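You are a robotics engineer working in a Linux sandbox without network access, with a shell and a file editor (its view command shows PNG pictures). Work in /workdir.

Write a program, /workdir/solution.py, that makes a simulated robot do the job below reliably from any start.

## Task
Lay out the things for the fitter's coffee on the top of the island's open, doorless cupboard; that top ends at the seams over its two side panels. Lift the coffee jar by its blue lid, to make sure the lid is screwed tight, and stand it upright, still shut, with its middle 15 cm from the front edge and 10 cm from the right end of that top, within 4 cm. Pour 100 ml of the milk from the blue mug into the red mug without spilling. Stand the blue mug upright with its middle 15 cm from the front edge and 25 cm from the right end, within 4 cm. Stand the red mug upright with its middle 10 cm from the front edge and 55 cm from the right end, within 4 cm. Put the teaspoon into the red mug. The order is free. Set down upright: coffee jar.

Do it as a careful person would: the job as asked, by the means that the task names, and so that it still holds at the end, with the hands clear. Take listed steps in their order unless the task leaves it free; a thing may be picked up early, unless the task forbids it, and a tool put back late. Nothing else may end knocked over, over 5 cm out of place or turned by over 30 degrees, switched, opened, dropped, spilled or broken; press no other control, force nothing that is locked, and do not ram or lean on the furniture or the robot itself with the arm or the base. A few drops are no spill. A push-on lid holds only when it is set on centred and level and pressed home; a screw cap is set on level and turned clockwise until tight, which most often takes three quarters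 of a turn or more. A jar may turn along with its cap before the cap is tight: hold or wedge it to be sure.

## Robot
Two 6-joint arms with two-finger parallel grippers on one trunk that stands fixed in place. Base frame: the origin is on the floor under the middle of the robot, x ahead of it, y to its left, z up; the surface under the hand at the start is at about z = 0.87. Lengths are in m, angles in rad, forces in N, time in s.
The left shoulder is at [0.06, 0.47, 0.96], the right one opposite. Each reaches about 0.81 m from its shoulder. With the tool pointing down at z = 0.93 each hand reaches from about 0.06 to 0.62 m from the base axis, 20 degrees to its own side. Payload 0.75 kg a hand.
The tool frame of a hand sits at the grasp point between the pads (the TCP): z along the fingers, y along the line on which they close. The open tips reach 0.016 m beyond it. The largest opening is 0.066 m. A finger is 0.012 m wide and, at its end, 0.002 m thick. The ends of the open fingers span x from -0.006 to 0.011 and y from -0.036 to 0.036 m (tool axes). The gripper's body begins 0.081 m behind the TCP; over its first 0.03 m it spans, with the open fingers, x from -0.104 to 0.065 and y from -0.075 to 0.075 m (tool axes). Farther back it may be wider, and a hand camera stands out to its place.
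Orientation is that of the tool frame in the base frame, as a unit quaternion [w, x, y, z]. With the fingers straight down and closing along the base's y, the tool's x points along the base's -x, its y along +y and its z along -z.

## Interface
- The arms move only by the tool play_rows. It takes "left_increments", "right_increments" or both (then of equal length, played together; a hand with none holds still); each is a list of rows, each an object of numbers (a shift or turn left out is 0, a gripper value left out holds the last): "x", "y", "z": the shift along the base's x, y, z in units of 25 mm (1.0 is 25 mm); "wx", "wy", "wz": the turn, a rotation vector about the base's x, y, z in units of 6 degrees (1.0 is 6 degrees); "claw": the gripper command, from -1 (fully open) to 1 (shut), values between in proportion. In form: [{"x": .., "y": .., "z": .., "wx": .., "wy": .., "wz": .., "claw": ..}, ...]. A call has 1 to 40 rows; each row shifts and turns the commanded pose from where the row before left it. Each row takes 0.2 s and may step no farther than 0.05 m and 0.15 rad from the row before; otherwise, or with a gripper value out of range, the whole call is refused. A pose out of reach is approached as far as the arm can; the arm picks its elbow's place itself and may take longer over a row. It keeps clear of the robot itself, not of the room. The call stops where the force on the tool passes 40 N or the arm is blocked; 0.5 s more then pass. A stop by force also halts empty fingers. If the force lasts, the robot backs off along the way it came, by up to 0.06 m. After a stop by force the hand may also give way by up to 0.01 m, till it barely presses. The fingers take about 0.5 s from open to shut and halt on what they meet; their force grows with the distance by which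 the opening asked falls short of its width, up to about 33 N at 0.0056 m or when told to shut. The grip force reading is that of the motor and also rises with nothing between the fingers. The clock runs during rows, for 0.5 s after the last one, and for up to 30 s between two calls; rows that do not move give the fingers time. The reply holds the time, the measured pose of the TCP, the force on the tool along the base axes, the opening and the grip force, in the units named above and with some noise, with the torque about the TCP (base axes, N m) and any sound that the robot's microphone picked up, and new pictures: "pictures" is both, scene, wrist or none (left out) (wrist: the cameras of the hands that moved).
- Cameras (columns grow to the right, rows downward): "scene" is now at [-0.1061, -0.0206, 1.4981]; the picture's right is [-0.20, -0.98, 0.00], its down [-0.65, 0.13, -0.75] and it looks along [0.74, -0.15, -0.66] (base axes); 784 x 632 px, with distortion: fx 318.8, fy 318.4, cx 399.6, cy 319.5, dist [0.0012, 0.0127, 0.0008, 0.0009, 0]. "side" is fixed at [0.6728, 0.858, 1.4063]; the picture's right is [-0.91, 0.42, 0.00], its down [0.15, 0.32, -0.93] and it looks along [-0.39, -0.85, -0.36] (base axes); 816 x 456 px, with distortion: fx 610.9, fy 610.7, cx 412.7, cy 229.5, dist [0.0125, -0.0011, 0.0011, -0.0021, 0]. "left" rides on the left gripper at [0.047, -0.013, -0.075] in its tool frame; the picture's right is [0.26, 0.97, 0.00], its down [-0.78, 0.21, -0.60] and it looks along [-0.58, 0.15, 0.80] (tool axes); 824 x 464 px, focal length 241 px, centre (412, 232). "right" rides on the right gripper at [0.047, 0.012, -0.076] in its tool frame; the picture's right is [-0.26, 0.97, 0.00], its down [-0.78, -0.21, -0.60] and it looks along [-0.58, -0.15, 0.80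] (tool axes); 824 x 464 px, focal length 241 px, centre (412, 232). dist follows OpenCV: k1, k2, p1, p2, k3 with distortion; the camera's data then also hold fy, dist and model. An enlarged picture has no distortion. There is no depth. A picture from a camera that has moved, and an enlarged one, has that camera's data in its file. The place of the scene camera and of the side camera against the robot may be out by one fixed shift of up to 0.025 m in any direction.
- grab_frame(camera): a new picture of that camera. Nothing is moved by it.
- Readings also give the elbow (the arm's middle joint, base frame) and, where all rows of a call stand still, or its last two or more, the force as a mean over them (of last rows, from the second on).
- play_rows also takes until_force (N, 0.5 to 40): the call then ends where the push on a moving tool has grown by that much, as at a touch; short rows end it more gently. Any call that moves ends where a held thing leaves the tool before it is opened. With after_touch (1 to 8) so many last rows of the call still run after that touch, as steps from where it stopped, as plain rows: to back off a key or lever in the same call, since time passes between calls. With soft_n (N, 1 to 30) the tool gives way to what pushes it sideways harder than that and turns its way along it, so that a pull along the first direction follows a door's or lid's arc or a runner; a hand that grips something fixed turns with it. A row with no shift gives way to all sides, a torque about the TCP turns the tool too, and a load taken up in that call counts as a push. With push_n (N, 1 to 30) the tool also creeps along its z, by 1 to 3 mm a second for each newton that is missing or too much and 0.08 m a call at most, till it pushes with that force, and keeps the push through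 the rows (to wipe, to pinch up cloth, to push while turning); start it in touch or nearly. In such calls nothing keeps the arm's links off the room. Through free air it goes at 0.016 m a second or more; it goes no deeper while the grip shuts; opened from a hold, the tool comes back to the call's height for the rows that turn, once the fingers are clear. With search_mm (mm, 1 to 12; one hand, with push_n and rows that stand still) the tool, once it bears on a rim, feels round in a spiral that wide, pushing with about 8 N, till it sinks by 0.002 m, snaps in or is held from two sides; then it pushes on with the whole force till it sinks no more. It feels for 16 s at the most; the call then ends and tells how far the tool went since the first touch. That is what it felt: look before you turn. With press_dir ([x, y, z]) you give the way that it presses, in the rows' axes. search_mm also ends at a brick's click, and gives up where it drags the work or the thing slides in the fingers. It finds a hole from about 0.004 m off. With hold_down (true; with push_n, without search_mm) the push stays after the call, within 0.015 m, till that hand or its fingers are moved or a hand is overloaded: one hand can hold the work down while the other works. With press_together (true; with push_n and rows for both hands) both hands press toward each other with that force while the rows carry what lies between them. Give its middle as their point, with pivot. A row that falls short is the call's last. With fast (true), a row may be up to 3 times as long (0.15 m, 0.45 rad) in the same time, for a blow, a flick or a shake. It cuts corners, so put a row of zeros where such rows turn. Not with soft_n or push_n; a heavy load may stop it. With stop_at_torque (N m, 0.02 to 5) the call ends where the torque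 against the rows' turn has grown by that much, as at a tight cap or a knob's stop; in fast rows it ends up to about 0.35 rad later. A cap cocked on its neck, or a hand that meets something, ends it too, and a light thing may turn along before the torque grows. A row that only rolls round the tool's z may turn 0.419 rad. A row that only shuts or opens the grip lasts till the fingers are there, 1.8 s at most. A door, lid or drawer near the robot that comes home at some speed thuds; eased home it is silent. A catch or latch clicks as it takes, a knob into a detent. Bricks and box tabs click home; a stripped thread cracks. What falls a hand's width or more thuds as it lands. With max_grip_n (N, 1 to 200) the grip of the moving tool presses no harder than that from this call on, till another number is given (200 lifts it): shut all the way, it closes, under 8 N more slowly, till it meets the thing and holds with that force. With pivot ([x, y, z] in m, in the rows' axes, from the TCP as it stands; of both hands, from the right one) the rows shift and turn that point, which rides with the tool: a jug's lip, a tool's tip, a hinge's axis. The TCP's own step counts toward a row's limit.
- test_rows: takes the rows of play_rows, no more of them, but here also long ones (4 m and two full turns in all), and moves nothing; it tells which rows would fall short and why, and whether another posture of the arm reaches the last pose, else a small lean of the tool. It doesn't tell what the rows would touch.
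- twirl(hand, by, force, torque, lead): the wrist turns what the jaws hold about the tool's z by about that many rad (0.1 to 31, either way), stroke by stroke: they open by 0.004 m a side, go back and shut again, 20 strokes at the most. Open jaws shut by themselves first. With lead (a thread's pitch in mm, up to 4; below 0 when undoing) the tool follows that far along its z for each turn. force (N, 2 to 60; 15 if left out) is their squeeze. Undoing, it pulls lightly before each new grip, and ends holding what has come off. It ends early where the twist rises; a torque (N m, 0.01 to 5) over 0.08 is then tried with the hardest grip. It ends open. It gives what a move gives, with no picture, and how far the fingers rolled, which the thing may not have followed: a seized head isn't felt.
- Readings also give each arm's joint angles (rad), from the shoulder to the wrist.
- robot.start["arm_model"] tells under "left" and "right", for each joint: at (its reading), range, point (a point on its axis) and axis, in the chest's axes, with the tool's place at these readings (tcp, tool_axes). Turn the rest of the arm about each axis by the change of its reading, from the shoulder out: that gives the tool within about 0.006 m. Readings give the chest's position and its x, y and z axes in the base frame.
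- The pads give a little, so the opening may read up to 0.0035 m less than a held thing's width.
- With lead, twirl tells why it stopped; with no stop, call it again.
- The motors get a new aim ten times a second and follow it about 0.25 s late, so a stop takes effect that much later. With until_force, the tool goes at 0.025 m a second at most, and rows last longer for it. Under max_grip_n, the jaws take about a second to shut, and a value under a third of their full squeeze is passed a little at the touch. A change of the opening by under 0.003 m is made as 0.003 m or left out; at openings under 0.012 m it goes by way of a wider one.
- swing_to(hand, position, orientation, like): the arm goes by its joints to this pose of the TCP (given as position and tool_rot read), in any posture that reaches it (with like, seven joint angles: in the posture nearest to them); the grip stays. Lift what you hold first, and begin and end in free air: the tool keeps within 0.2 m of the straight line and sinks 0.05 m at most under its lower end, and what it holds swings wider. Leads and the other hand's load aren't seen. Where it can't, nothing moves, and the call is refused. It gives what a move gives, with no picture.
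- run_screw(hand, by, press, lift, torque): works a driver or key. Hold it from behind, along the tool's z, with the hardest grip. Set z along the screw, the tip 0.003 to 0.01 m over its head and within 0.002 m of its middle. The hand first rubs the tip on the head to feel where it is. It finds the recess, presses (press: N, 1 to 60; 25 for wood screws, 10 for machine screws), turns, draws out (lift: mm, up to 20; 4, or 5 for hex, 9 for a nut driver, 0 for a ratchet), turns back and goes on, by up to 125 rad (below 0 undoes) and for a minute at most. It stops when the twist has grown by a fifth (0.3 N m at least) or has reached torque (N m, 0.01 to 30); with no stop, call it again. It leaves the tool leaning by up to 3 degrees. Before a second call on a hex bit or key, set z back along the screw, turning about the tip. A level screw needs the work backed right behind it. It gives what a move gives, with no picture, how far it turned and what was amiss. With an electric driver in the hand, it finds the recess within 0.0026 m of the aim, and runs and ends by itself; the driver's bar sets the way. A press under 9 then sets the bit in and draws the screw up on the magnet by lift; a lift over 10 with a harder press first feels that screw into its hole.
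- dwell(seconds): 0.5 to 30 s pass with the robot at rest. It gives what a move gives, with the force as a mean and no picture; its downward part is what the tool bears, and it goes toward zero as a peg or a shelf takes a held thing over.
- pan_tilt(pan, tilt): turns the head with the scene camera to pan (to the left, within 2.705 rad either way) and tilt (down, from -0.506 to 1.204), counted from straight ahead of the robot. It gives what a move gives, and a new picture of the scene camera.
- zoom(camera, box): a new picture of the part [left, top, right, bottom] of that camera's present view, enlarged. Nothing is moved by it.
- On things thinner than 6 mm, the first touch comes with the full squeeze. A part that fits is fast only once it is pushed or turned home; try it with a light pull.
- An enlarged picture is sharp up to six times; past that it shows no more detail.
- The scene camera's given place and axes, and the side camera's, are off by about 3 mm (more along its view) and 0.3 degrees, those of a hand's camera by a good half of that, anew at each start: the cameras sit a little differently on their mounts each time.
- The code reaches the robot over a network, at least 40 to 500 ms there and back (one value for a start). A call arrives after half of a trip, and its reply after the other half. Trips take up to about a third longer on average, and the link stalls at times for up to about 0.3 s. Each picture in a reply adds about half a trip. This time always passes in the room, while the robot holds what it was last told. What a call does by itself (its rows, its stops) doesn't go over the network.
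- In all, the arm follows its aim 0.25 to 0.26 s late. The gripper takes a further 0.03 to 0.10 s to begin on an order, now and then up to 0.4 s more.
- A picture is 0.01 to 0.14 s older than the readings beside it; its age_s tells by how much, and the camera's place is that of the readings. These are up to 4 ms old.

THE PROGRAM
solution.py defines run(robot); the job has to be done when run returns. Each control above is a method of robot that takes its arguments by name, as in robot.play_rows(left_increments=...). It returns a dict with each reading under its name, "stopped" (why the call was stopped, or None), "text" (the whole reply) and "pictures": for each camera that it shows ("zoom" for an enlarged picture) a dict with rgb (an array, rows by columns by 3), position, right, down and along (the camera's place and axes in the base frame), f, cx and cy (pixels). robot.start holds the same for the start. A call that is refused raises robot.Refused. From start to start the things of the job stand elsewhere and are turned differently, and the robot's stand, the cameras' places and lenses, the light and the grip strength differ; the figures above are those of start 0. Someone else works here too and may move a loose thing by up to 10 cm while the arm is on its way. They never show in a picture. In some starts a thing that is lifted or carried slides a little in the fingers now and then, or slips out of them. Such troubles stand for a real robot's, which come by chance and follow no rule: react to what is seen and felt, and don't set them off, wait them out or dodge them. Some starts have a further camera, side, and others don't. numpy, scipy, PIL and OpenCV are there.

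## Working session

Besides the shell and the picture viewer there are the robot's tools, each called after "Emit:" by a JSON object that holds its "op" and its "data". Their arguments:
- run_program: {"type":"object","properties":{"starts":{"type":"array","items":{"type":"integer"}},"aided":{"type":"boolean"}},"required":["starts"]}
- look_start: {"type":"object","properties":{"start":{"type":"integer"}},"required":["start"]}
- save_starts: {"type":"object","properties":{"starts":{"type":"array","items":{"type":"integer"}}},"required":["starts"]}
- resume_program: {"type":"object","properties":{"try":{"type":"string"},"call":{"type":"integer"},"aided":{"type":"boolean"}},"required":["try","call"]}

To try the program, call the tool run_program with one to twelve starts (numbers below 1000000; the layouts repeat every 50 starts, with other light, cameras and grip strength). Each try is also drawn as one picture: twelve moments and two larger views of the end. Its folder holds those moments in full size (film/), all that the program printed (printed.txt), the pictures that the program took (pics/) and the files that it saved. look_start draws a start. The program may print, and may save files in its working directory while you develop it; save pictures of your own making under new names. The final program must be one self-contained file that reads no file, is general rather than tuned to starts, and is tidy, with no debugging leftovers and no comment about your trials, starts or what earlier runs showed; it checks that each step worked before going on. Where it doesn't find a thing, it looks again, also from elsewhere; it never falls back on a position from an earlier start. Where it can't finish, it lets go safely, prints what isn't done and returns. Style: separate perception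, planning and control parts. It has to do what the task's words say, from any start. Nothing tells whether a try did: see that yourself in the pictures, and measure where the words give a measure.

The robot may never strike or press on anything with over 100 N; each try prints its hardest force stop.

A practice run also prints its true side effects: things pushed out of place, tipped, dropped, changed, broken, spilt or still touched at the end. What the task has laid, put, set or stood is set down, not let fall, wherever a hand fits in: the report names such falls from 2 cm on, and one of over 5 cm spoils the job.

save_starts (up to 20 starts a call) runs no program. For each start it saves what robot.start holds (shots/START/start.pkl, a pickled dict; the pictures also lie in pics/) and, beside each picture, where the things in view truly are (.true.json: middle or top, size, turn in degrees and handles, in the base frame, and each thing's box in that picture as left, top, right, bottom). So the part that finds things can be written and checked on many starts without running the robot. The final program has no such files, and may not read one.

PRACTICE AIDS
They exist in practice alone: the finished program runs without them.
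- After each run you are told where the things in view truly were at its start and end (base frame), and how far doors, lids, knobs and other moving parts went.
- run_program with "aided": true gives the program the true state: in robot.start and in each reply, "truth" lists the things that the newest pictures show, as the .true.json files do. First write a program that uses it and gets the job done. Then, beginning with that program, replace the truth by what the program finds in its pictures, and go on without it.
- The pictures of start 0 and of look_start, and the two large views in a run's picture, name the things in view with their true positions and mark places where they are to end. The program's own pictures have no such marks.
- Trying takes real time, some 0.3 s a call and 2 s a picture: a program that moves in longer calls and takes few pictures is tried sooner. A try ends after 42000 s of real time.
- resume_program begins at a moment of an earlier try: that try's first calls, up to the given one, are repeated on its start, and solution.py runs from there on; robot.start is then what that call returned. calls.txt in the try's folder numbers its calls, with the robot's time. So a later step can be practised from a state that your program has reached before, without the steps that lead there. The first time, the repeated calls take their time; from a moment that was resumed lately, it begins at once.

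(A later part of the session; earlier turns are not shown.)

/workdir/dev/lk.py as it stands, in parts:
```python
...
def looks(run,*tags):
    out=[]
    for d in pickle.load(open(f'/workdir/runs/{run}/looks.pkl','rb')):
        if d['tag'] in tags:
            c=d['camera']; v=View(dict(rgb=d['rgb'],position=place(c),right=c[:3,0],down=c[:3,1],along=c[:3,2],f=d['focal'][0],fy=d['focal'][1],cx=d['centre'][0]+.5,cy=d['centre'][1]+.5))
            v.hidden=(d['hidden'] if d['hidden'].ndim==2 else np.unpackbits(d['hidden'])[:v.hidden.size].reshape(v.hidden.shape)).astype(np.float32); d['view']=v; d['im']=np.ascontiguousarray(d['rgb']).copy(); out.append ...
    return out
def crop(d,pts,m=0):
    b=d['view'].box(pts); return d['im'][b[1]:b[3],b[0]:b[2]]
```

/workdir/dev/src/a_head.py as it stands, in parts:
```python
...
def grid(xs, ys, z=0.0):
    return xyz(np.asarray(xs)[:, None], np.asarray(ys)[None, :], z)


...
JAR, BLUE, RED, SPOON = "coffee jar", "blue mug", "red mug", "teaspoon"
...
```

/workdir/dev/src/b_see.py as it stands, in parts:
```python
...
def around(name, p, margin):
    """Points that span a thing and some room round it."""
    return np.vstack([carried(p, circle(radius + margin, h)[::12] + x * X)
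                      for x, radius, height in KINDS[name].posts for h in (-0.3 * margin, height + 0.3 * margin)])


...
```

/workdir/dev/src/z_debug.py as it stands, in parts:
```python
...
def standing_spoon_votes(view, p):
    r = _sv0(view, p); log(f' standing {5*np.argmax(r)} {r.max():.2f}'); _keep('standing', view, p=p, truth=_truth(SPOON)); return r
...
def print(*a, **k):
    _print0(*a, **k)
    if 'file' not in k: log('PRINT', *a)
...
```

```bash
cd /workdir; cat dev/src/b_see.py
```

```text
# ======================================================================================
# Perception
# ======================================================================================

# Corners of the open finger on the side of +y, in the tool frame: four at each of four sections.
FINGER = np.array([[x, 0.0331 + y, z] for z, xs, ys in (
    (0.016, (-0.0017, 0.0082), (0.0, 0.0021)),
    (-0.020, (-0.0146, 0.0150), (0.0035, 0.0190)),
    (-0.045, (-0.024, 0.023), (0.008, 0.040)),
    (-0.065, (-0.030, 0.018), (0.012, 0.050))) for x in xs for y in ys])


class View:
    """A picture with its camera."""

    def __init__(self, picture):
        self.rgb = np.asarray(picture["rgb"], np.float32)
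        self.size = np.array(self.rgb.shape[1::-1])
        u, _, vt = np.linalg.svd(np.c_[picture["right"], picture["down"], picture["along"]])
        self.camera = pose(picture["position"], u @ vt)
        self.focal = np.array([picture["f"], picture.get("fy", picture["f"])])
        self.centre = np.array([picture["cx"], picture["cy"]]) - 0.5
        self.distortion = picture.get("dist")
        self.hidden = np.zeros(self.rgb.shape[:2], np.float32)
        self.tints = {}

    def project(self, points):
        local = (points - place(self.camera)) @ axes_of(self.camera)
        flat = local[..., :2] / np.maximum(local[..., 2:], np.maximum(norm(local[..., None, :2]) / 7, 1e-3))
        if self.distortion is not None:
            k1, k2, p1, p2, k3 = self.distortion
            x, y = flat[..., 0], flat[..., 1]
            r = np.minimum(x * x + y * y, 4)
            gain = 1 + k1 * r + k2 * r ** 2 + k3 * r ** 3
            flat = np.stack([x * gain + 2 * p1 * x * y + p2 * (r + 2 * x * x),
                             y * gain + p1 * (r + 2 * y * y) + 2 * p2 * x * y], -1)
        return flat * self.focal + self.centre

    def scale(self, point):
        """Pixels to the metre at that point."""
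        return self.focal[0] / max(0.02, (point - place(self.camera)) @ self.camera[:3, 2])

    def box(self, points):
        """The part of the picture that holds these points, as zoom takes it."""
        pixels = self.project(np.reshape(points, (-1, 3)))
        low = np.clip(pixels.min(0), 0, self.size - 40)
        return [int(v) for v in np.r_[low, np.clip(pixels.max(0), low + 40, self.size)]]

    @staticmethod
    def sample(image, pixels, outside=0.0):
        rows = pixels.astype(np.float32).reshape(-1, pixels.shape[-2], 2)
        values = cv2.remap(image, rows, None, cv2.INTER_LINEAR, borderValue=(outside,) * 3)
        return values.reshape(pixels.shape[:-1] + image.shape[2:])

    def shows(self, pixels):
        inside = np.all((pixels > 3) & (pixels < self.size - 4), -1)
        return inside & (self.sample(self.hidden, pixels) < 0.5)

    def silhouette(self, points, margin=0):
        """The mask of a convex shape, given by points that lie close enough to follow it out of the picture."""
        mask = np.zeros(self.hidden.shape, np.float32)
        points = np.reshape(points, (-1, 3))
        points = points[unit(points - place(self.camera)) @ self.camera[:3, 2] > 0.15]
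        if len(points):
            hull = cv2.convexHull(np.round(self.project(points)).astype(np.int32))
            cv2.fillConvexPoly(mask, hull, 1)
            cv2.polylines(mask, [hull], True, 1, max(1, 2 * int(np.ceil(margin))))
        return mask

    def hide(self, points, margin=0):
        self.hidden = np.maximum(self.hidden, self.silhouette(points, margin))

    def tint(self, colour):
        if colour not in self.tints:
            r, g, b = np.moveaxis(cv2.GaussianBlur(self.rgb, (0, 0), 0.8), 2, 0)
            self.tints[colour] = (b - r if colour == "blue" else r - 2 * g + 0.6 * b) / (r + g + b + 40)
        return self.tints[colour]

    def painted(self, colour):
        """1 where the picture has that colour, 0 where not."""
        return np.clip((self.tint(colour) - (0.06 if colour == "blue" else 0.10)) / 0.08, 0, 1)


def find_mount(view, mount):
    """Where a hand's camera truly sits in the tool frame, from the outline of the open fingers."""
    grey, position = view.rgb.mean(2), place(mount).copy()

    def pixels_from(camera, points):
        view.camera = pose(camera, axes_of(mount))
        return view.project(points)

    for reach in (14, 10, 6, 4, 3, 3):
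        points, normals = [], []
        for corners in (FINGER[:8], FINGER[:8] * [1, -1, 1]):
            pixels = pixels_from(position, corners)
            hull = cv2.convexHull(pixels.astype(np.float32), returnPoints=False)[:, 0]
            for i, j in np.sort(np.c_[hull, np.roll(hull, -1)]):
                side = pixels[j] - pixels[i]
                if i < 4 and norm(side) > 9:
                    normal = unit([side[1], -side[0]])
                    shares = np.linspace(0.2, 0.8, 10) if j < 4 else np.linspace(0.06, 0.5, 10)
                    points += list(corners[i] + shares[:, None] * (corners[j] - corners[i]))
                    normals += [normal * np.sign(normal @ (pixels[i] - pixels.mean(0)))] * 10
        points, normals = np.array(points), np.array(normals)
        pixels, steps = pixels_from(position, points), np.arange(-reach - 2, reach + 2.1, 0.5)
        profile = view.sample(grey, pixels[:, None] + steps[:, None] * normals[:, None])
        rise = ndimage.gaussian_filter1d(profile, 1.5, axis=1, order=1) * (abs(steps) <= reach)
        offsets = peak_centre(rise, steps, steps[np.argmax(rise / (profile + 10), 1)], 2.1)
        slopes = np.stack([((pixels_from(position + 1e-5 * e, points) - pixels) * normals).sum(1) / 1e-5
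                           for e in np.eye(3)], 1)
        position = position + robust_step(slopes, offsets, np.clip(rise.max(1) / 8, 0, 1), 0.15 * reach,
                                          place(mount) - position, np.full(3, 0.003))
    return pose(position, axes_of(mount))


def peak_centre(strength, steps, near, width):
    strength = strength * (abs(steps - near[:, None]) <= width)
    strength = np.maximum(strength - 0.5 * strength.max(1, keepdims=True), 0)
    return (strength * steps).sum(1) / (strength.sum(1) + 1e-9)


def robust_step(slopes, offsets, weights, tolerance, prior, prior_sd):
    """Least squares that disregards offsets much farther off than the tolerance."""
    step = np.zeros(slopes.shape[1])
    for k in range(8):
        w = weights / (1 + ((offsets - slopes @ step) / (tolerance * (1 + 3 * 0.5 ** k))) ** 2) ** 2
        step = np.linalg.solve(slopes.T @ (w[:, None] * slopes) + np.diag(prior_sd ** -2.0),
                               slopes.T @ (w * offsets) + prior * prior_sd ** -2.0)
    return step


# ---- The top -------------------------------------------------------------------------

def find_top(view):
    """The top's pose from its front edge and the brown edges of its side panels, or None."""
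    step = 0.002
    xs, ys = np.arange(0.10, 0.56, step), np.arange(-0.62, 0.46, step)
    width, panel = round(TOP_WIDTH / step), round(PANEL / step)

    def front_edge(yaw):
        """The board's face is a band a little darker than the top, with the dark opening below it."""
        frame = pose(TABLE * Z, about(Z, yaw))
        flat = view.sample(view.rgb, view.project(carried(frame, grid(xs, ys))))
        rise = ndimage.gaussian_filter1d(np.log(flat.sum(2) + 30), 0.8, axis=0, order=1)
        rise = ndimage.uniform_filter1d(np.clip(rise, -0.3, 0.3), width, axis=1)
        edge = (rise[:-5] + 0.7 * rise[5:])[:-70].max(1)
        return edge.max(), np.argmax(edge) + 5, frame, flat

    plainness, front, frame, flat = max(map(front_edge, deg(np.arange(-6, 6.1, 0.5))), key=lambda e: e[0])
    band = flat[front + 4:front + 60]
    brown = np.median((band[..., 0] - band[..., 1]) / (band.sum(2) + 30), 0)
    strip = ndimage.uniform_filter1d(brown, panel)
    half, rights = panel // 2 + 1, np.arange(2 * panel, len(ys) - width - 2 * panel)
    right = (np.minimum(strip[rights - half], strip[rights + half])
             - np.maximum(strip[rights - half - panel], strip[rights + half + panel]))
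    left = strip[rights + width - half] - strip[rights + width - half - panel]
    score = np.minimum(right, 0.025) + 0.5 * np.clip(left, 0, 0.015)
    if plainness < 0.06 or score.max() < 0.01:
        return None
    return frame @ pose((xs[front], ys[rights[np.argmax(score)]], 0))


# ---- Mugs and lid --------------------------------------------------------------------

def skin(kind):
    return np.vstack([circle(*ring) for ring in kind.profile])


def around(name, p, margin):
    """Points that span a thing and some room round it."""
    return np.vstack([carried(p, circle(radius + margin, h)[::12] + x * X)
                      for x, radius, height in KINDS[name].posts for h in (-0.3 * margin, height + 0.3 * margin)])


def head_of(name):
    """The middle of a thing's upper face, in its own frame."""
    return Z * KINDS[name].profile[-1][1] if name != SPOON else Z * 0.008


def search_round(view, kind, feet):
    """The few feet, of those given, at which an upright thing of this kind best explains the colours."""
    (_, low), (_, high) = kind.profile[0], kind.profile[-1]
    radius = max(r for r, _ in kind.profile)
    toward = place(view.camera) - feet
    facing = np.arctan2(toward[:, 1], toward[:, 0])[:, None]
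    side = np.arccos(np.clip(radius / norm(toward[:, :2]), 0, 0.95))[:, None]
    paint = view.painted(kind.colour)

    def share(*rings):
        pixels = view.project(feet[:, None] + np.concatenate([circle(*r) for r in rings], 1))
        shown = view.shows(pixels)
        return (view.sample(paint, pixels) * shown).sum(1) / (shown.sum(1) + 3)

    wall, whole = facing + side * np.linspace(-0.8, 0.8, 7), facing + deg(np.arange(0, 360, 30))
    heights = low + (high - low) * np.array([0.15, 0.4, 0.65, 0.85])
    inside = [(radius - 0.002, h, wall) for h in heights]
    outside = [(radius + 0.008, h, facing + side * np.array([-1, 1])) for h in heights]
    outside += [(radius + 0.004, low - 0.005, wall), (radius + 0.008, high, np.pi + wall)]
    (outside if kind.lip else inside).append((radius - 0.011, high, whole))
    return best_few(feet, share(*inside) - share(*outside), 0.2, 0.03)


def search_near(view, kind, guess, within):
    """The few feet near a guess at which the thing's outline best meets the edges of its colour."""
    points, normals = outline(view, kind, guess)
    scale = view.scale(carried(guess, kind.profile[-1][1] * Z))
    slope = np.gradient(cv2.GaussianBlur(view.tint(kind.colour), (0, 0), 1.0))[::-1]
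    slack = cv2.getStructuringElement(cv2.MORPH_ELLIPSE, (2 * int(0.0018 * scale) + 1,) * 2)
    steps = np.arange(-within, within + 0.001, 0.003)
    shifts = np.vstack([grid(steps, steps, z).reshape(-1, 3) for z in np.arange(-0.015, 0.016, 0.005)])
    angles, score = np.round(np.arctan2(normals[:, 1], normals[:, 0]) / deg(20)) * deg(20), 0
    for angle in np.unique(angles):
        fall = -slope[0] * np.cos(angle) - slope[1] * np.sin(angle)
        aslant = abs(slope[1] * np.cos(angle) - slope[0] * np.sin(angle))
        edge = np.clip((fall - 2 * aslant - 0.003) / 0.006, 0, 1) * (1 - view.hidden)
        pixels = view.project(points[angles == angle] + shifts[:, None])
        score += view.sample(cv2.dilate(edge.astype(np.float32), slack), pixels).sum(1)
    return best_few(place(guess) + shifts, score / len(points), 0.1, 0.012)


def best_few(feet, score, least, apart):
    found = []
    while len(found) < 4 and score.max() > least:
        found.append(feet[np.argmax(score)])
        score[norm(feet - found[-1]) < apart] = 0
    return found


def best_fit(view, kind, feet, tilt_sd, height_sd):
    """The best fitting pose of a thing that stands near one of these feet, and how well it fits."""
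    best = (None, 0.0)
    for foot in feet:
        best = max(best, fit_round(view, kind, pose(foot), tilt_sd, height_sd), key=lambda fit: fit[1])
        if best[1] > 0.6:
            break
    return best


def spaced(view, loop, count):
    """Points evenly spread in the picture along a closed loop, with their outward normals there."""
    loop = np.vstack([loop, loop[:1]])
    pixels = view.project(loop)
    sides = np.diff(pixels, axis=0)
    lengths = norm(sides) + 1e-9
    reached = np.r_[0, np.cumsum(lengths)]
    wanted = (np.arange(count) + 0.5) / count * reached[-1]
    i = np.clip(np.searchsorted(reached, wanted) - 1, 0, len(lengths) - 1)
    points = loop[i] + ((wanted - reached[i]) / lengths[i])[:, None] * (loop[i + 1] - loop[i])
    normals = np.c_[sides[i, 1], -sides[i, 0]] / lengths[i, None]
    return points, normals * np.sign(np.sum(normals * (view.project(points) - pixels.mean(0))))


def outline(view, kind, p):
    """Points where the thing's colour ends, with normals that point out of the colour."""
    surface = carried(p, skin(kind))
    hull = cv2.convexHull(view.project(surface).astype(np.float32), returnPoints=False)[:, 0]
    points, normals = spaced(view, surface[hull], 160)
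    if kind.lip and (place(view.camera) - place(p)) @ p[:3, 2] > kind.lip[1] + 0.02:
        lip, outward = spaced(view, carried(p, circle(*kind.lip)), 80)
        points, normals = np.vstack([points, lip]), np.vstack([normals, -outward])
    return points, normals


def colour_edges(view, colour, pixels, normals, reach):
    """How far along each normal the colour ends, and how plainly."""
    steps = np.arange(-reach - 2, reach + 2.1, 0.5)
    rays = pixels[:, None] + steps[:, None] * normals[:, None]
    beside = 1.5 * np.c_[-normals[:, 1], normals[:, 0]][:, None]
    tint, rgb = (sum(view.sample(image, rays + k * beside) for k in (-1, 0, 1)) / 3
                 for image in (view.tint(colour), view.rgb))
    fall = -2 * ndimage.gaussian_filter1d(tint, 2, axis=1, order=1)
    best = np.argmax(fall * np.exp(-0.5 * (steps / (0.8 * reach)) ** 2) * (abs(steps) <= reach), 1)
    strength = fall[np.arange(len(best)), best]
    change = norm(ndimage.gaussian_filter1d(rgb, 1.5, axis=1, order=1))
    return peak_centre(change, steps, steps[best], 1.6), (strength > 0.008) * np.clip(strength / 0.025, 0, 1)


def fit_round(view, kind, guess, tilt_sd=0.1, height_sd=0.03):
    """The pose that lays the outline on the picture's edges, and the share of it that fits."""
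    p, middle = guess, Z * (kind.profile[0][1] + kind.profile[-1][1]) / 2
    for reach in (0.015, 0.012, 0.008, 0.006, 0.005, 0.003, 0.002, 0.002, 0.0012, 0.0012):
        centre = carried(p, middle)
        points, normals = outline(view, kind, p)
        pixels, scale = view.project(points), view.scale(centre)
        offsets, weights = colour_edges(view, kind.colour, pixels, normals, np.clip(reach * scale, 2.5, 90))
        shown = view.shows(pixels)
        motions = list(np.eye(3)) + [np.cross(p[:3, k], points - centre) for k in (0, 1)]
        slopes = np.stack([((view.project(points + 1e-5 * m) - pixels) * normals).sum(1) / 1e-5
                           for m in motions], 1)
        prior = np.r_[carried(guess, middle) - centre, np.cross(p[:3, 2], guess[:3, 2]) @ p[:3, :2]]
        tolerance = max(0.2 * reach * scale, 0.3)
        step = robust_step(slopes, offsets, weights * shown / (4 * tolerance) ** 2, tolerance, prior,
                           np.array([0.03, 0.03, height_sd, tilt_sd, tilt_sd]))
        p = shifted(turned(p, spin(p[:3, :2] @ step[3:]), centre), step[:3])
    fits = shown & (weights > 0.2) & (abs(offsets - slopes @ step) < max(0.0006 * scale, 0.7))
    return p, fits.sum() / max(shown.sum(), 0.7 * len(shown))


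def handle_votes(view, name, p):
    """For every 5 degrees of heading, how well a handle pointing that way suits the picture."""
    kind = KINDS[name]
    frames = p @ pose(axes=about(Z, deg(np.arange(0, 360, 5.0)) - heading(p)))
    loop = np.vstack([HANDLE, HANDLE + 0.004 * unit(HANDLE - (0.045, 0, 0.055))])
    pixels = view.project(carried(frames, loop))
    body = view.silhouette(carried(p, skin(kind)), 0.001 * view.scale(place(p)))
    clear = view.sample(body, pixels) < 0.5
    votes = clear * (1.5 * view.sample(view.painted(kind.colour), pixels) - 0.5)
    # Against its own mug a handle shows only by its shading.
    light = cv2.GaussianBlur(np.log(view.rgb.sum(2) + 30), (0, 0), 1.0)
    on, left, right = (view.sample(light, view.project(carried(frames, loop + y * Y)))
                       for y in (0, 0.010, -0.010))
    in_front = ~clear & (frames[:, :3, 0] @ (place(view.camera) - place(p)) > 0)[:, None]
    votes += in_front * (0.6 * np.clip((on - np.maximum(left, right)) / 0.15, 0, 1) - 0.15)
    return (votes * view.shows(pixels)).sum(1)


def with_handle(p, votes):
    best = deg(5.0 * np.argmax(ndimage.gaussian_filter1d(votes, 1, mode="wrap")))
    return p @ pose(axes=about(Z, best - heading(p)))


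def seen_through_mouth(view, p, points):
    """The pixels of points in or over a mug, and whether the picture shows them."""
    eye, pixels = carried(np.linalg.inv(p), place(view.camera)), view.project(carried(p, points))
    at_mouth = points + (eye - points) * (MUG_HEIGHT - points[..., 2:]) / (eye[2] - points[..., 2:])
    clear = (norm(at_mouth[..., :2]) < bore(MUG_HEIGHT) - 0.0012) | (points[..., 2] > MUG_HEIGHT)
    return pixels, clear & view.shows(pixels)


def far_wall(view, p):
    """The inside of a mug's far wall, unrolled: the rows' heights, the light, and what is in view."""
    eye = carried(np.linalg.inv(p), place(view.camera))
    heights = np.arange(0.08, 0.003, -0.00025)[:, None]
    wall = circle(bore(heights), heights, np.arctan2(-eye[1], -eye[0]) + deg(np.arange(-70, 71.0)))
    pixels, shown = seen_through_mouth(view, p, wall)
    light = np.log(view.sample(view.rgb, pixels).mean(2) + 5)
    return heights[:, 0], ndimage.gaussian_filter1d(light, 2, axis=0), shown


def milk_level_from_afar(view, p):
    """The height at which the dark wall turns into the lighter milk, and how plain that is."""
    heights, light, shown = far_wall(view, p)
    shown = ndimage.minimum_filter1d(shown, 9, axis=0)
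    rise = (np.clip(np.gradient(light, axis=0) / 0.02, -1, 1) * shown).sum(1) / (shown.sum(1) + 20)
    plainness = rise - 0.5 * ndimage.median_filter(rise, 41, mode="nearest")
    return heights[np.argmax(plainness)], plainness.max()


def milk_level_from_above(view, p):
    """The height of the milk by the dark band just over it, and how plain that is."""
    (heights, light, shown), k = far_wall(view, p), 24
    shown = shown[:-2 * k] & shown[2 * k:]
    darker = np.clip(np.minimum(light[:-2 * k], light[2 * k:]) - light[k:-k], -0.2, 0.3) / 0.15
    plainness = (darker * shown).sum(1) / (shown.sum(1) + 20)
    return heights[k + np.argmax(plainness)] - 0.0015, plainness.max()


# ---- The spoon -----------------------------------------------------------------------

def spoon_part(first, last):
    """Points on a stretch of the spoon and just beside it, with weights that sum to 1 and to -1."""
    xs = np.arange(first, last, 0.002)
    half, height = (np.interp(xs, SPOON_LINES[:, 0], SPOON_LINES[:, k]) for k in (1, 2))
    end = SPOON_LINES[-1, 0] * np.sign(first)
    on = np.vstack([xyz(xs, k * np.maximum(half - 0.001, 0), height) for k in (-1, -0.5, 0, 0.5, 1)])
    beside = np.vstack([xyz(xs, k * (half + gap), height) for k in (-1, 1) for gap in (0.003, 0.006)]
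                       + [xyz(k * end, np.linspace(-0.003, 0.003, 8), 0.005) for k in (1.04, 1.08)])
    return np.vstack([on, beside]), np.r_[np.full(len(on), 1 / len(on)), np.full(len(beside), -1 / len(beside))]


SPOON_PARTS = (spoon_part(-0.068, 0.023), spoon_part(0.026, 0.069))


def together(matches):
    """A match that is good only if every part matches."""
    return np.prod(np.maximum(matches, 0), 0) ** (1 / len(matches))


def metal(view, scale, valid):
    """1 where the picture has the sharp lights and darks of polished steel, 0 on plain wood."""
    light, shrink = np.log(view.rgb.sum(2) + 30), min(1.0, 500 / scale)
    small, share = (cv2.resize(image, None, fx=shrink, fy=shrink, interpolation=cv2.INTER_AREA)
                    for image in (light, valid))
    share = (share > 0.99) + 1e-4
    nearby = np.divide(*(ndimage.gaussian_filter(image, 0.02 * scale * shrink) for image in (small * share, share)))
    wood = ndimage.median_filter(np.where(share > 1, small, nearby), max(5, int(0.05 * scale * shrink)))
    contrast = abs(cv2.GaussianBlur(light, (0, 0), 0.6) - cv2.resize(wood, tuple(view.size)))
    size = 2 * int(0.0015 * scale + 0.5) + 1
    contrast = cv2.morphologyEx(np.clip((contrast - 0.1) / 0.3, 0, 1), cv2.MORPH_CLOSE, np.ones((size, size)))
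    return (contrast * valid + 0.15 * (1 - valid)).astype(np.float32)


def find_spoon(view, world, near=None, within=0.03):
    """The spoon lying on the top, anywhere or near a pose, and how well it fits."""
    board = grid(np.linspace(0.003, TOP_DEPTH - 0.01, 30), np.linspace(-0.1, TOP_WIDTH - 0.004, 70))
    valid = view.silhouette(carried(world.top, board)) * (1 - view.hidden)
    for name, p in world.without(SPOON).things.items():
        for x, radius, height in KINDS[name].posts:
            post = np.vstack([circle(radius + 0.002, h) for h in np.linspace(0, height, 6)]) + x * X
            valid *= 1 - view.silhouette(carried(p, post))
    image = metal(view, view.scale(place(near) if near is not None else carried(world.top, (0.1, 0.3, 0))), valid)

    step, reach, parts = 0.002, 42, SPOON_PARTS
    if near is None:
        frame, yaws = world.top, deg(np.arange(0, 360, 4.0))
        xs, ys = np.arange(-0.02, TOP_DEPTH + 0.02, step), np.arange(-0.05, TOP_WIDTH + 0.05, step)
    else:
        frame, yaws = near, deg(np.arange(-20, 21, 4.0))
        xs = ys = np.arange(-within, within, step)
        parts = [part for part in parts if view.sample(valid, view.project(carried(near, part[0]))).mean() > 0.6] or parts
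    flat = view.sample(image, view.project(carried(frame, grid(
        xs[0] + step * np.arange(-reach, len(xs) + reach), ys[0] + step * np.arange(-reach, len(ys) + reach), 0.008))))

    def part_match(yaw, points, weights):
        cells = np.round((points @ about(Z, yaw).T)[:, :2] / step).astype(int) + reach
        template = np.zeros((2 * reach + 1,) * 2, np.float32)
        np.add.at(template, tuple(cells.T), weights)
        return cv2.matchTemplate(flat, template, cv2.TM_CCORR)

    best = (-1.0, None)
    for yaw in yaws:
        match = together([part_match(yaw, *part) for part in parts])
        i, j = np.unravel_index(np.argmax(match), match.shape)
        if match[i, j] > best[0]:
            best = (match[i, j], frame @ pose((xs[i], ys[j], 0), about(Z, yaw)))
    return refine_spoon(view, image, parts, best[1])


def refine_spoon(view, image, parts, start):
    image = cv2.GaussianBlur(image, (0, 0), max(0.5, 0.0008 * view.scale(place(start))))

    def posed(v):
        return start @ pose((v[0], v[1], 0), about(Z, v[2] / 0.07))

    def misfit(v):
        return -together([view.sample(image, view.project(carried(posed(v), points))) @ weights
                          for points, weights in parts])

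    result = optimize.minimize(misfit, np.zeros(3), method="Nelder-Mead", options=dict(
        initial_simplex=np.vstack([np.zeros(3), 0.002 * np.eye(3)]), xatol=1e-4, fatol=1e-4))
    return posed(result.x), -result.fun


def standing_spoon_votes(view, p):
    """For every 5 degrees of heading, how plainly a straight handle leans that way on the red mug's rim."""
    outward = circle(1, 0, deg(np.arange(0, 360, 2.5)) - heading(p))[:, None]
    slopes = deg([58, 62, 66, 71])[:, None]
    up = (np.cos(slopes) * outward + np.sin(slopes) * Z)[:, :, None]
    points = (0.032 * outward[:, None] + MUG_HEIGHT * Z + np.linspace(-0.046, 0.034, 40)[:, None] * up).reshape(-1, 40, 3)
    pixels, shown = seen_through_mouth(view, p, points)
    scale = view.scale(carried(p, MUG_HEIGHT * Z))
    shown &= spatial.cKDTree(view.project(outline(view, KINDS[RED], p)[0])).query(pixels)[0] > 0.006 * scale
    across = unit(pixels[:, -1] - pixels[:, 0])[:, ::-1] * (scale, -scale)
    strips = pixels[:, :, None] + np.arange(-0.006, 0.0061, 0.0006)[:, None] * across[:, None, None]
    light = view.sample(cv2.GaussianBlur(np.log(view.rgb.sum(2) + 30), (0, 0), 1.0), strips)
    # In each of eight stretches the handle has two edges that run along it, one of either sign.
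    rise = np.median(np.diff(light, axis=2).reshape(len(points), 8, 5, -1), 2)
    edges = np.clip(np.minimum(rise.max(2), -rise.min(2)) / 0.05 - 0.5, 0, 1)
    shown = shown.reshape(-1, 8, 5).all(2)
    return ((edges * shown).sum(1) / np.maximum(shown.sum(1), 5)).reshape(72, -1).max(1)
```

```bash
cd /workdir; cat dev/lk.py; cat dev/vz.py | head -60; cat dev/t_stand.py; python3 - <<'EOF'
exec(open('/workdir/dev/lk.py').read())
L = looks('021_start11','standing')
print(len(L), L[0].keys() if isinstance(L[0],dict) else type(L[0]))
EOF
```

```text
import sys,pickle,glob,time
for f in 'a_head b_see c_plan d_arm e_job'.split(): exec(open(f'/workdir/dev/src/{f}.py').read())
sys.path.insert(0,'/workdir/dev'); import vz
np.set_printoptions(precision=1,suppress=True,linewidth=200)
def looks(run,*tags):
    out=[]
    for d in pickle.load(open(f'/workdir/runs/{run}/looks.pkl','rb')):
        if d['tag'] in tags:
            c=d['camera']; v=View(dict(rgb=d['rgb'],position=place(c),right=c[:3,0],down=c[:3,1],along=c[:3,2],f=d['focal'][0],fy=d['focal'][1],cx=d['centre'][0]+.5,cy=d['centre'][1]+.5))
            v.hidden=(d['hidden'] if d['hidden'].ndim==2 else np.unpackbits(d['hidden'])[:v.hidden.size].reshape(v.hidden.shape)).astype(np.float32); d['view']=v; d['im']=np.ascontiguousarray(d['rgb']).copy(); out.append(d)
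    return out
def crop(d,pts,m=0):
    b=d['view'].box(pts); return d['im'][b[1]:b[3],b[0]:b[2]]
import cv2, numpy as np, json, pickle
def load(path):
    c=json.load(open(path+'.json')); c={k:(np.array(v) if isinstance(v,list) else v) for k,v in c.items()}
    c['rgb']=cv2.imread(path+'.png')[:,:,::-1].copy(); return c
def proj(c,P):
    d=np.atleast_2d(P)-c['position']; z=d@c['along']; x=d@c['right']/z; y=d@c['down']/z
    if 'dist' in c:
        k1,k2,p1,p2,k3=c['dist']; r=x*x+y*y; g=1+k1*r+k2*r*r+k3*r**3
        x,y=x*g+2*p1*x*y+p2*(r+2*x*x),y*g+p1*(r+2*y*y)+2*p2*x*y
    return np.c_[c['f']*x+c['cx'],c.get('fy',c['f'])*y+c['cy']]
def circ(c,r,z,n=90):
    a=np.linspace(0,2*np.pi,n); return np.c_[c[0]+r*np.cos(a),c[1]+r*np.sin(a),np.full(n,z)]
def draw(im,uv,col=(0,255,0),s=1):
    cv2.polylines(im,[np.round(((uv+0.5)*s-0.5)*16).astype(np.int32)],False,col,1,cv2.LINE_AA,4)
def axis(t):
    y=np.radians(t['yaw']); return np.array(t['centre'][:2])-0.019*np.array([np.cos(y),np.sin(y)])
def grid(ims,n,path,h=None):
    if h: ims=[cv2.resize(i,None,fx=h/i.shape[0],fy=h/i.shape[0],interpolation=cv2.INTER_AREA) for i in ims]
    H=max(i.shape[0] for i in ims); W=max(i.shape[1] for i in ims)
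    ims=[cv2.copyMakeBorder(i,0,H-i.shape[0],0,W-i.shape[1],0) for i in ims]
    while len(ims)%n: ims.append(ims[0]*0)
    cv2.imwrite(path,np.vstack([np.hstack(ims[i:i+n]) for i in range(0,len(ims),n)])[:,:,::-1])
def plot(series,W=600,H=170,title=''):
    im=np.full((H,W,3),255,np.uint8); xs=np.concatenate([np.asarray(s[0],float) for s in series]); ys=np.concatenate([np.asarray(s[1],float) for s in series])
    x0,x1,y0,y1=xs.min(),xs.max()+1e-9,np.nanmin(ys),np.nanmax(ys)+1e-9
    f=lambda x,y:np.c_[40+(np.asarray(x)-x0)/(x1-x0)*(W-50),H-15-(np.asarray(y)-y0)/(y1-y0)*(H-25)]
    def ticks(a,b,n):
        s=10**np.floor(np.log10((b-a)/n)); s*=[k for k in(1,2,5,10) if (b-a)/(s*k)<=n][0]; return np.arange(np.ceil(a/s)*s,b,s)
    for y in ticks(y0,y1,7):
        v=int(f([x0],[y])[0,1]); cv2.line(im,(40,v),(W,v),(220,220,220)); cv2.putText(im,f'{y:.4g}',(0,v+4),0,0.35,(0,0,0))
    for x in ticks(x0,x1,12):
        v=int(f([x],[y0])[0,0]); cv2.line(im,(v,0),(v,H-15),(230,230,230)); cv2.putText(im,f'{x:.4g}',(v-8,H-3),0,0.35,(0,0,0))
    for s,c in zip(series,[(0,0,255),(255,0,0),(0,150,0),(200,0,200),(0,170,200),(0,0,0)]*5):
        uv=f(s[0],s[1]); uv=uv[np.isfinite(uv).all(1)]
        if len(s)<3: draw(im,uv,c)
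        if len(uv)<200 or len(s)>2:
            for u in uv: cv2.circle(im,tuple(u.astype(int)),2,c,-1)
    cv2.putText(im,title,(45,12),0,0.4,(0,0,0)); return im
exec(open('dev/lk.py').read())
for r in sys.argv[1:]:
    for tag in ('standing','level'):
        L=looks(r,tag); V=[standing_spoon_votes(d['view'],d['p']) for d in L]
        print(r,tag,[f"{5*np.argmax(a+b)} {(a+b).max()/2:.2f} ({a.max():.1f} {b.max():.1f})" for a,b in zip(V[::2],V[1::2])])
14 dict_keys(['tag', 'n', 'rgb', 'camera', 'focal', 'centre', 'hidden', 'p', 'truth', 'view', 'im'])
```

```bash
cd /workdir; python3 - <<'EOF'
exec(open('/workdir/dev/lk.py').read())
L = looks('021_start11','standing')
vz.grid([crop(d, around(RED,d['p'],0.02)) for d in L[:2]],2,'v.png',480)
for d in L[:2]: print(np.round(standing_spoon_votes(d['view'],d['p']),1)[36:64])
EOF
python3 dev/t_stand.py 019_start4 019_start6 019_start7 019_start8 021_start2 021_start9 021_start10 021_start12 021_start13 021_start14 021_start15
```

```text
[0.  0.  0.2 0.2 0.1 0.  0.4 0.4 0.4 0.3 0.4 0.2 0.  0.  0.  0.  0.  0.  0.1 0.2 0.2 0.2 0.1 0.2 0.1 0.  0.1 0.1]
[0.3 0.4 0.2 0.3 0.3 0.2 0.1 0.1 0.3 0.1 0.2 0.5 0.6 0.8 0.8 0.8 0.8 0.6 0.2 0.1 0.1 0.1 0.1 0.  0.1 0.  0.  0.2]
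019_start4 standing ['15 1.00 (1.0 1.0)']
019_start4 level ['315 0.14 (0.2 0.3)', '195 0.14 (0.1 0.2)', '55 0.15 (0.2 0.2)']
019_start6 standing ['30 1.00 (1.0 1.0)']
019_start6 level ['295 0.12 (0.1 0.2)', '170 0.14 (0.3 0.1)', '100 0.20 (0.4 0.2)']
019_start7 standing ['35 1.00 (1.0 1.0)']
019_start7 level ['295 0.17 (0.2 0.3)', '80 0.06 (0.0 0.1)', '210 0.15 (0.3 0.2)']
019_start8 standing ['45 1.00 (1.0 1.0)']
019_start8 level ['315 0.07 (0.0 0.1)', '185 0.20 (0.4 0.2)', '220 0.23 (0.4 0.3)']
021_start2 standing ['20 0.90 (0.8 1.0)']
021_start2 level ['295 0.20 (0.2 0.4)', '190 0.24 (0.4 0.2)', '175 0.22 (0.4 0.2)']
021_start9 standing ['85 0.90 (1.0 0.8)']
021_start9 level ['305 0.17 (0.2 0.3)']
021_start10 standing ['35 1.00 (1.0 1.0)']
021_start10 level ['295 0.11 (0.1 0.2)', '320 0.24 (0.2 0.3)', '55 0.27 (0.4 0.2)']
021_start12 standing ['40 1.00 (1.0 1.0)']
021_start12 level ['295 0.08 (0.1 0.2)', '240 0.17 (0.1 0.3)', '40 0.29 (0.4 0.5)']
021_start13 standing ['70 0.90 (1.0 0.8)']
021_start13 level ['285 0.05 (0.1 0.1)', '180 0.11 (0.2 0.2)', '170 0.20 (0.4 0.3)']
021_start14 standing ['0 1.00 (1.0 1.0)']
021_start14 level ['245 0.15 (0.1 0.3)']
021_start15 standing ['5 0.90 (0.9 1.0)']
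021_start15 level ['50 0.09 (0.1 0.2)', '205 0.13 (0.2 0.2)', '195 0.20 (0.4 0.2)']
```

View /workdir/v.png

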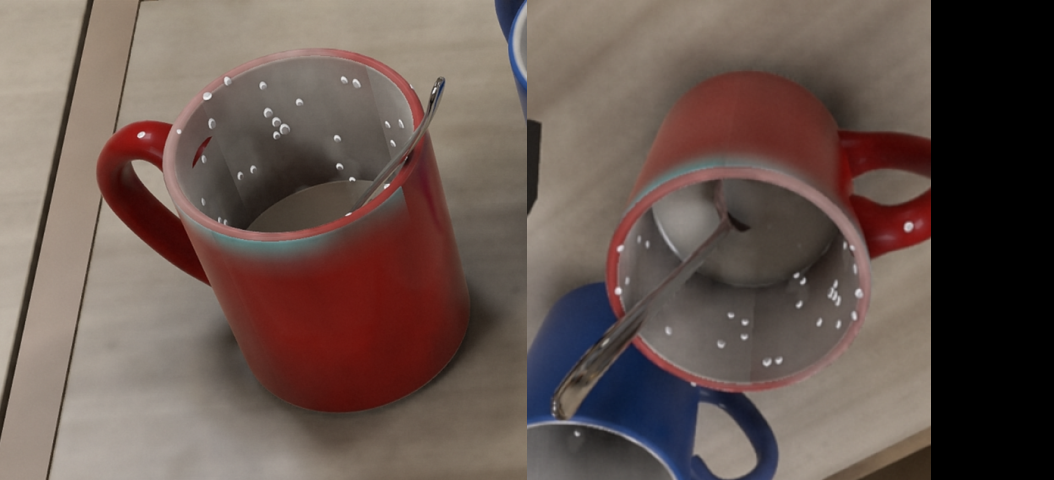

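```bash
cd /workdir; for s in 13 15; do echo == $s; grep -B4 -A3 "PRINT While" runs/021_start$s/log.txt | cut -c1-170; done; for s in 10 11 12 13 15; do echo == $s; grep -E "PLAN|GAUGE|FULL" runs/021_start$s/log.txt | cut -c1-120; done; cat dev/t_plan.py
```

```text
== 13
[140 t234] GAUGE all 140.10330476148343 blue 37.07564677094916 red 103.02765799053427
[141 t234] survey teaspoon[ 53 218]134 coffee[151  98]0 red[108 544]120 blue[ 81 435]20
[141 t234] PLAN right teaspoon Put lean 30 az 180 end [ 55. 210.]
[144 t246]  sight teaspoon 0.81 off [14.7 -2.2  3.3] slant [ 0.   1.3 -0. ] head 135
[147 t252] PRINT While putting the spoon into the red mug: the teaspoon is not where it was seen.
[147 t252] RECOVER [(None, False, 0.0661), ('teaspoon', False, 0.0331)] fit 0.20
[152 t264] survey teaspoon[108 207]143 coffee[151  98]0 red[108 544]120 blue[ 81 435]20
[152 t264] PLAN right coffee jar Put lean 9 az 60 end [55. 70.]
== 15
[60 t83]  touch exp 4.7 went 3.5 calls 2
[65 t92] survey red[182 379]155 teaspoon[ 41 229]-81 coffee[146  99]0 blue[206 592]-45
[65 t92] PLAN left red mug Put lean 10 az -70 end [108.2 545.2]
[68 t100]  sight red 0.74 off [-0.5  8.6  1.2] slant [ 1.  -1.2  0. ] head 155
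[70 t103] PRINT While standing the red mug in its place: the red mug is not where it was seen.
[70 t103] RECOVER [('red mug', False, 0.033), (None, False, 0.0659)] fit 0.00
[75 t114] survey red[206 475]155 teaspoon[ 41 229]-81 coffee[146  99]0 blue[206 592]-45
[75 t114] PLAN left red mug Put lean 10 az 80 end [104.7 541.8]
== 10
[5 t8] PLAN right coffee jar Put lean 9 az -75 end [150. 100.]
[39 t62] PLAN left blue mug Put lean 0 az 125 end [225. 590.]
[65 t108] PLAN left red mug Put lean 35 az -128 end [109.2 552.5]
[92 t171] GAUGE all 134.87049255883832 blue 134.87049255883832 red 0.0
[93 t171] PLAN left blue mug Pour lean 0 az 125 end 70.0
[117 t215]  FULL want 78.9 read 79.2 seen 79.3 q 0.66 d [-2.4 -0.8  1.8] [79, 0]
[138 t270] GAUGE all 134.87049255883832 blue 28.391159806579637 red 106.47933275225868
[139 t270] PLAN right teaspoon Dip lean 0 az 180 end [30. 74.]
[155 t299] PLAN right teaspoon Dip lean 15 az 180 end [30. 81.]
[172 t328] PLAN right teaspoon Dip lean 0 az 180 end [30. 74.]
[186 t355] PLAN right teaspoon Dip lean 15 az 180 end [30. 81.]
[202 t383] PLAN left red mug Put lean 0 az -115 end [ 55. 590.]
[223 t435] PLAN left blue mug Put lean 10 az 95 end [ 72. 430.]
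[248 t482] PLAN right blue mug Put lean 0 az -110 end [143.3 256.7]
[271 t525] PLAN left red mug Put lean 0 az 85 end [108.2 545.2]
[295 t570] PLAN right teaspoon Dip lean 0 az 180 end [30. 74.]
== 11
[5 t8] PLAN right coffee jar Put lean 9 az 45 end [150. 100.]
[40 t63] PLAN left red mug Put lean 20 az 115 end [ 97.5 540.8]
[67 t120] GAUGE all 133.4448572812757 blue 133.4448572812757 red 0.0
[68 t120] PLAN left blue mug Pour lean 0 az 125 end 70.0
[88 t158]  FULL want 79.2 read 79.6 seen 80.2 q 0.68 d [ 3.2 -0.7  3. ] [79, 0]
[109 t210] GAUGE all 133.4448572812757 blue 33.44485728127569 red 100.0
[110 t210] PLAN left teaspoon Dip lean 15 az 180 end [270.  74.]
[195 t426] PLAN right blue mug Put lean 20 az -110 end [140.8 252.5]
== 12
[5 t11] PLAN right coffee jar Put lean 9 az 30 end [150. 100.]
[37 t51] PLAN left red mug Put lean 10 az 85 end [100.  540.5]
[65 t100] GAUGE all 147.73005997580256 blue 147.73005997580256 red 0.0
[66 t100] PLAN left blue mug Pour lean 0 az 125 end 70.0
[85 t130]  FULL want 75.8 read 75.9 seen 77.4 q 0.70 d [ 7.3 -2.6 12.2] [77, 0]
[106 t177] GAUGE all 147.73005997580256 blue 43.53030352281428 red 104.19975645298828
[107 t177] PLAN right teaspoon Put lean 15 az 180 end [ 55. 210.]
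[130 t218] PLAN left blue mug Put lean 0 az 95 end [208. 570.]
[155 t256] PLAN right teaspoon Dip lean 0 az 180 end [45. 74.]
[186 t315] PLAN left blue mug Put lean 0 az 80 end [ 72. 410.]
[208 t349] PLAN right blue mug Put lean 0 az -170 end [140.8 247.5]
== 13
[5 t7] PLAN right coffee jar Put lean 9 az -60 end [150. 100.]
[40 t56] PLAN left blue mug Put lean 0 az -110 end [208. 590.]
[65 t95] PLAN left red mug Put lean 0 az 55 end [104.7 541.8]
[93 t148] GAUGE all 140.10330476148343 blue 140.10330476148343 red 0.0
[94 t148] PLAN left blue mug Pour lean 0 az 125 end 70.0
[119 t185]  FULL want 77.6 read 78.2 seen 77.8 q 0.68 d [-8.5 -2.8  3.7] [79, 0]
[140 t234] GAUGE all 140.10330476148343 blue 37.07564677094916 red 103.02765799053427
[141 t234] PLAN right teaspoon Put lean 30 az 180 end [ 55. 210.]
[152 t264] PLAN right coffee jar Put lean 9 az 60 end [55. 70.]
[181 t302] PLAN right teaspoon Dip lean 30 az 180 end [45. 81.]
[210 t363] PLAN right blue mug Put lean 0 az -125 end [140.5 250. ]
[235 t404] PLAN right coffee jar Put lean 9 az 120 end [150. 100.]
== 15
[5 t11] PLAN right coffee jar Put lean 9 az 75 end [150. 100.]
[41 t57] PLAN left blue mug Put lean 0 az -70 end [208. 590.]
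[65 t92] PLAN left red mug Put lean 10 az -70 end [108.2 545.2]
[75 t114] PLAN left red mug Put lean 10 az 80 end [104.7 541.8]
[104 t161] GAUGE all 132.01986258393592 blue 132.01986258393592 red 0.0
[105 t161] PLAN left blue mug Pour lean 0 az -55 end 70.0
[122 t190]  FULL want 79.6 read 80.1 seen 80.3 q 0.75 d [ 2.4 -0.1  1.9] [80, 0]
[144 t235] GAUGE all 132.01986258393592 blue 26.011551058634353 red 106.00831152530156
[145 t235] PLAN left teaspoon Dip lean 15 az 180 end [15. 74.]
[181 t298] PLAN right blue mug Put lean 35 az -121 end [152.5 259.2]
import sys,pickle,json,time,glob
for f in ('a_head','b_see','c_plan'): exec(open(f'dev/src/{f}.py').read())
np.set_printoptions(precision=3,suppress=True,linewidth=200)
def mx(t):
    y=np.radians(t['yaw']); return np.array(t['centre'])-0.019*np.array([np.cos(y),np.sin(y),0])
def P(p,yaw): return pose((p[0],p[1],TABLE),about(Z,deg(yaw)))
def world_of(s):
    J=[]
    for f in glob.glob(f'shots/{s}/pics/*.true.json'):
        j=json.load(open(f)); J+=j if isinstance(j,list) else j['things']
    tr={t['name']:t for t in J}; mugs=sorted({tuple(t['centre']):t for t in J if t['name']=='mug'}.values(),key=lambda t:-mx(t)[1])
    top=np.array([t for t in J if 'cupboard' in t['name']][0]['top'])
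    return World(pose(top-[0.142,0.326,0]),{JAR:P(tr[JAR]['centre'],0),BLUE:P(mx(mugs[0]),mugs[0]['yaw']),RED:P(mx(mugs[1]),mugs[1]['yaw']),SPOON:P(tr[SPOON]['centre'],tr[SPOON]['yaw'])})
def lean(h): return int(round(np.degrees(np.arccos(-h.grip[2,2]))))
def simulate(w,verbose=False):
    L,R=Limb('left'),Limb('right'); limbs=[L,R]; log=[]; tmax=0
    steps=[(JAR,lambda w:put_at_goal(JAR,w),R,()),(RED,lambda w:put_at_goal(RED,w),L,()),(BLUE,lambda w:Pour(deg(40)),L,(RED,)),(SPOON,lambda w:Dip(),L,(RED,)),(BLUE,lambda w:put_at_goal(BLUE,w),R,())]
    done=set()
    for rnd in range(2):
      for k,(name,errand,taker,fixed) in enumerate(steps):
        for attempt in range(7):
            if k in done or (k in(0,1,4) and w.miss(name)<0.02): break
            t=time.time(); p=plan_step(limbs,name,errand,w,fixed); tmax=max(tmax,time.time()-t)
            if p is None: log.append(f'FAIL{k}'); break
            n=p.hand.name; tag=f"{p.hand.limb.side[0].upper()}{n[0] if n!=SPOON else 's'}{lean(p.hand) or ''}"
            if isinstance(p.errand,Put): w.things[n]=p.end; log.append(tag+('*' if n in GOALS and w.miss(n)<0.02 else ''))
            elif isinstance(p.errand,Dip): del w.things[SPOON]; done.add(k); log.append(tag+f'dip{np.degrees(p.end[1]):.0f}')
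            else:
                done.add(k); t=time.time(); dip=SPOON in w.things and plan_take(limbs,SPOON,Dip(),w.without(BLUE)); start=p.carry[-1]
                q=plan_errand([(0,p.hand,start)],put_anywhere(BLUE,w,place(start),R,keep_clear=room_needed(dip,w) if dip else None),w,ROOMY); tmax=max(tmax,time.time()-t)
                log.append(tag+f'pour{np.degrees(p.end):.0f}'+('' if q else 'FAILput'))
                if q: w.things[BLUE]=q.end
    return ' '.join(log)+f' | {tmax:.1f}s'
if __name__=='__main__':
    for s in map(int,sys.argv[1:]):
        w=world_of(s%20); rng=np.random.default_rng(s)
        if s>=20:
            for n in w.things:
                for k in range(200):
                    p=pose(place(w.things[n])+np.r_[rng.uniform(-0.07,0.07,2),0],about(Z,rng.uniform(0,7)))
                    if len(put_among(n,p[None],np.zeros(1),w).ends): w.things[n]=p; break
        pickle.dump(w.__dict__,open(f'/tmp/w{s}.pkl','wb')); print(s,place(w.top)[:2],simulate(w),flush=True)
```

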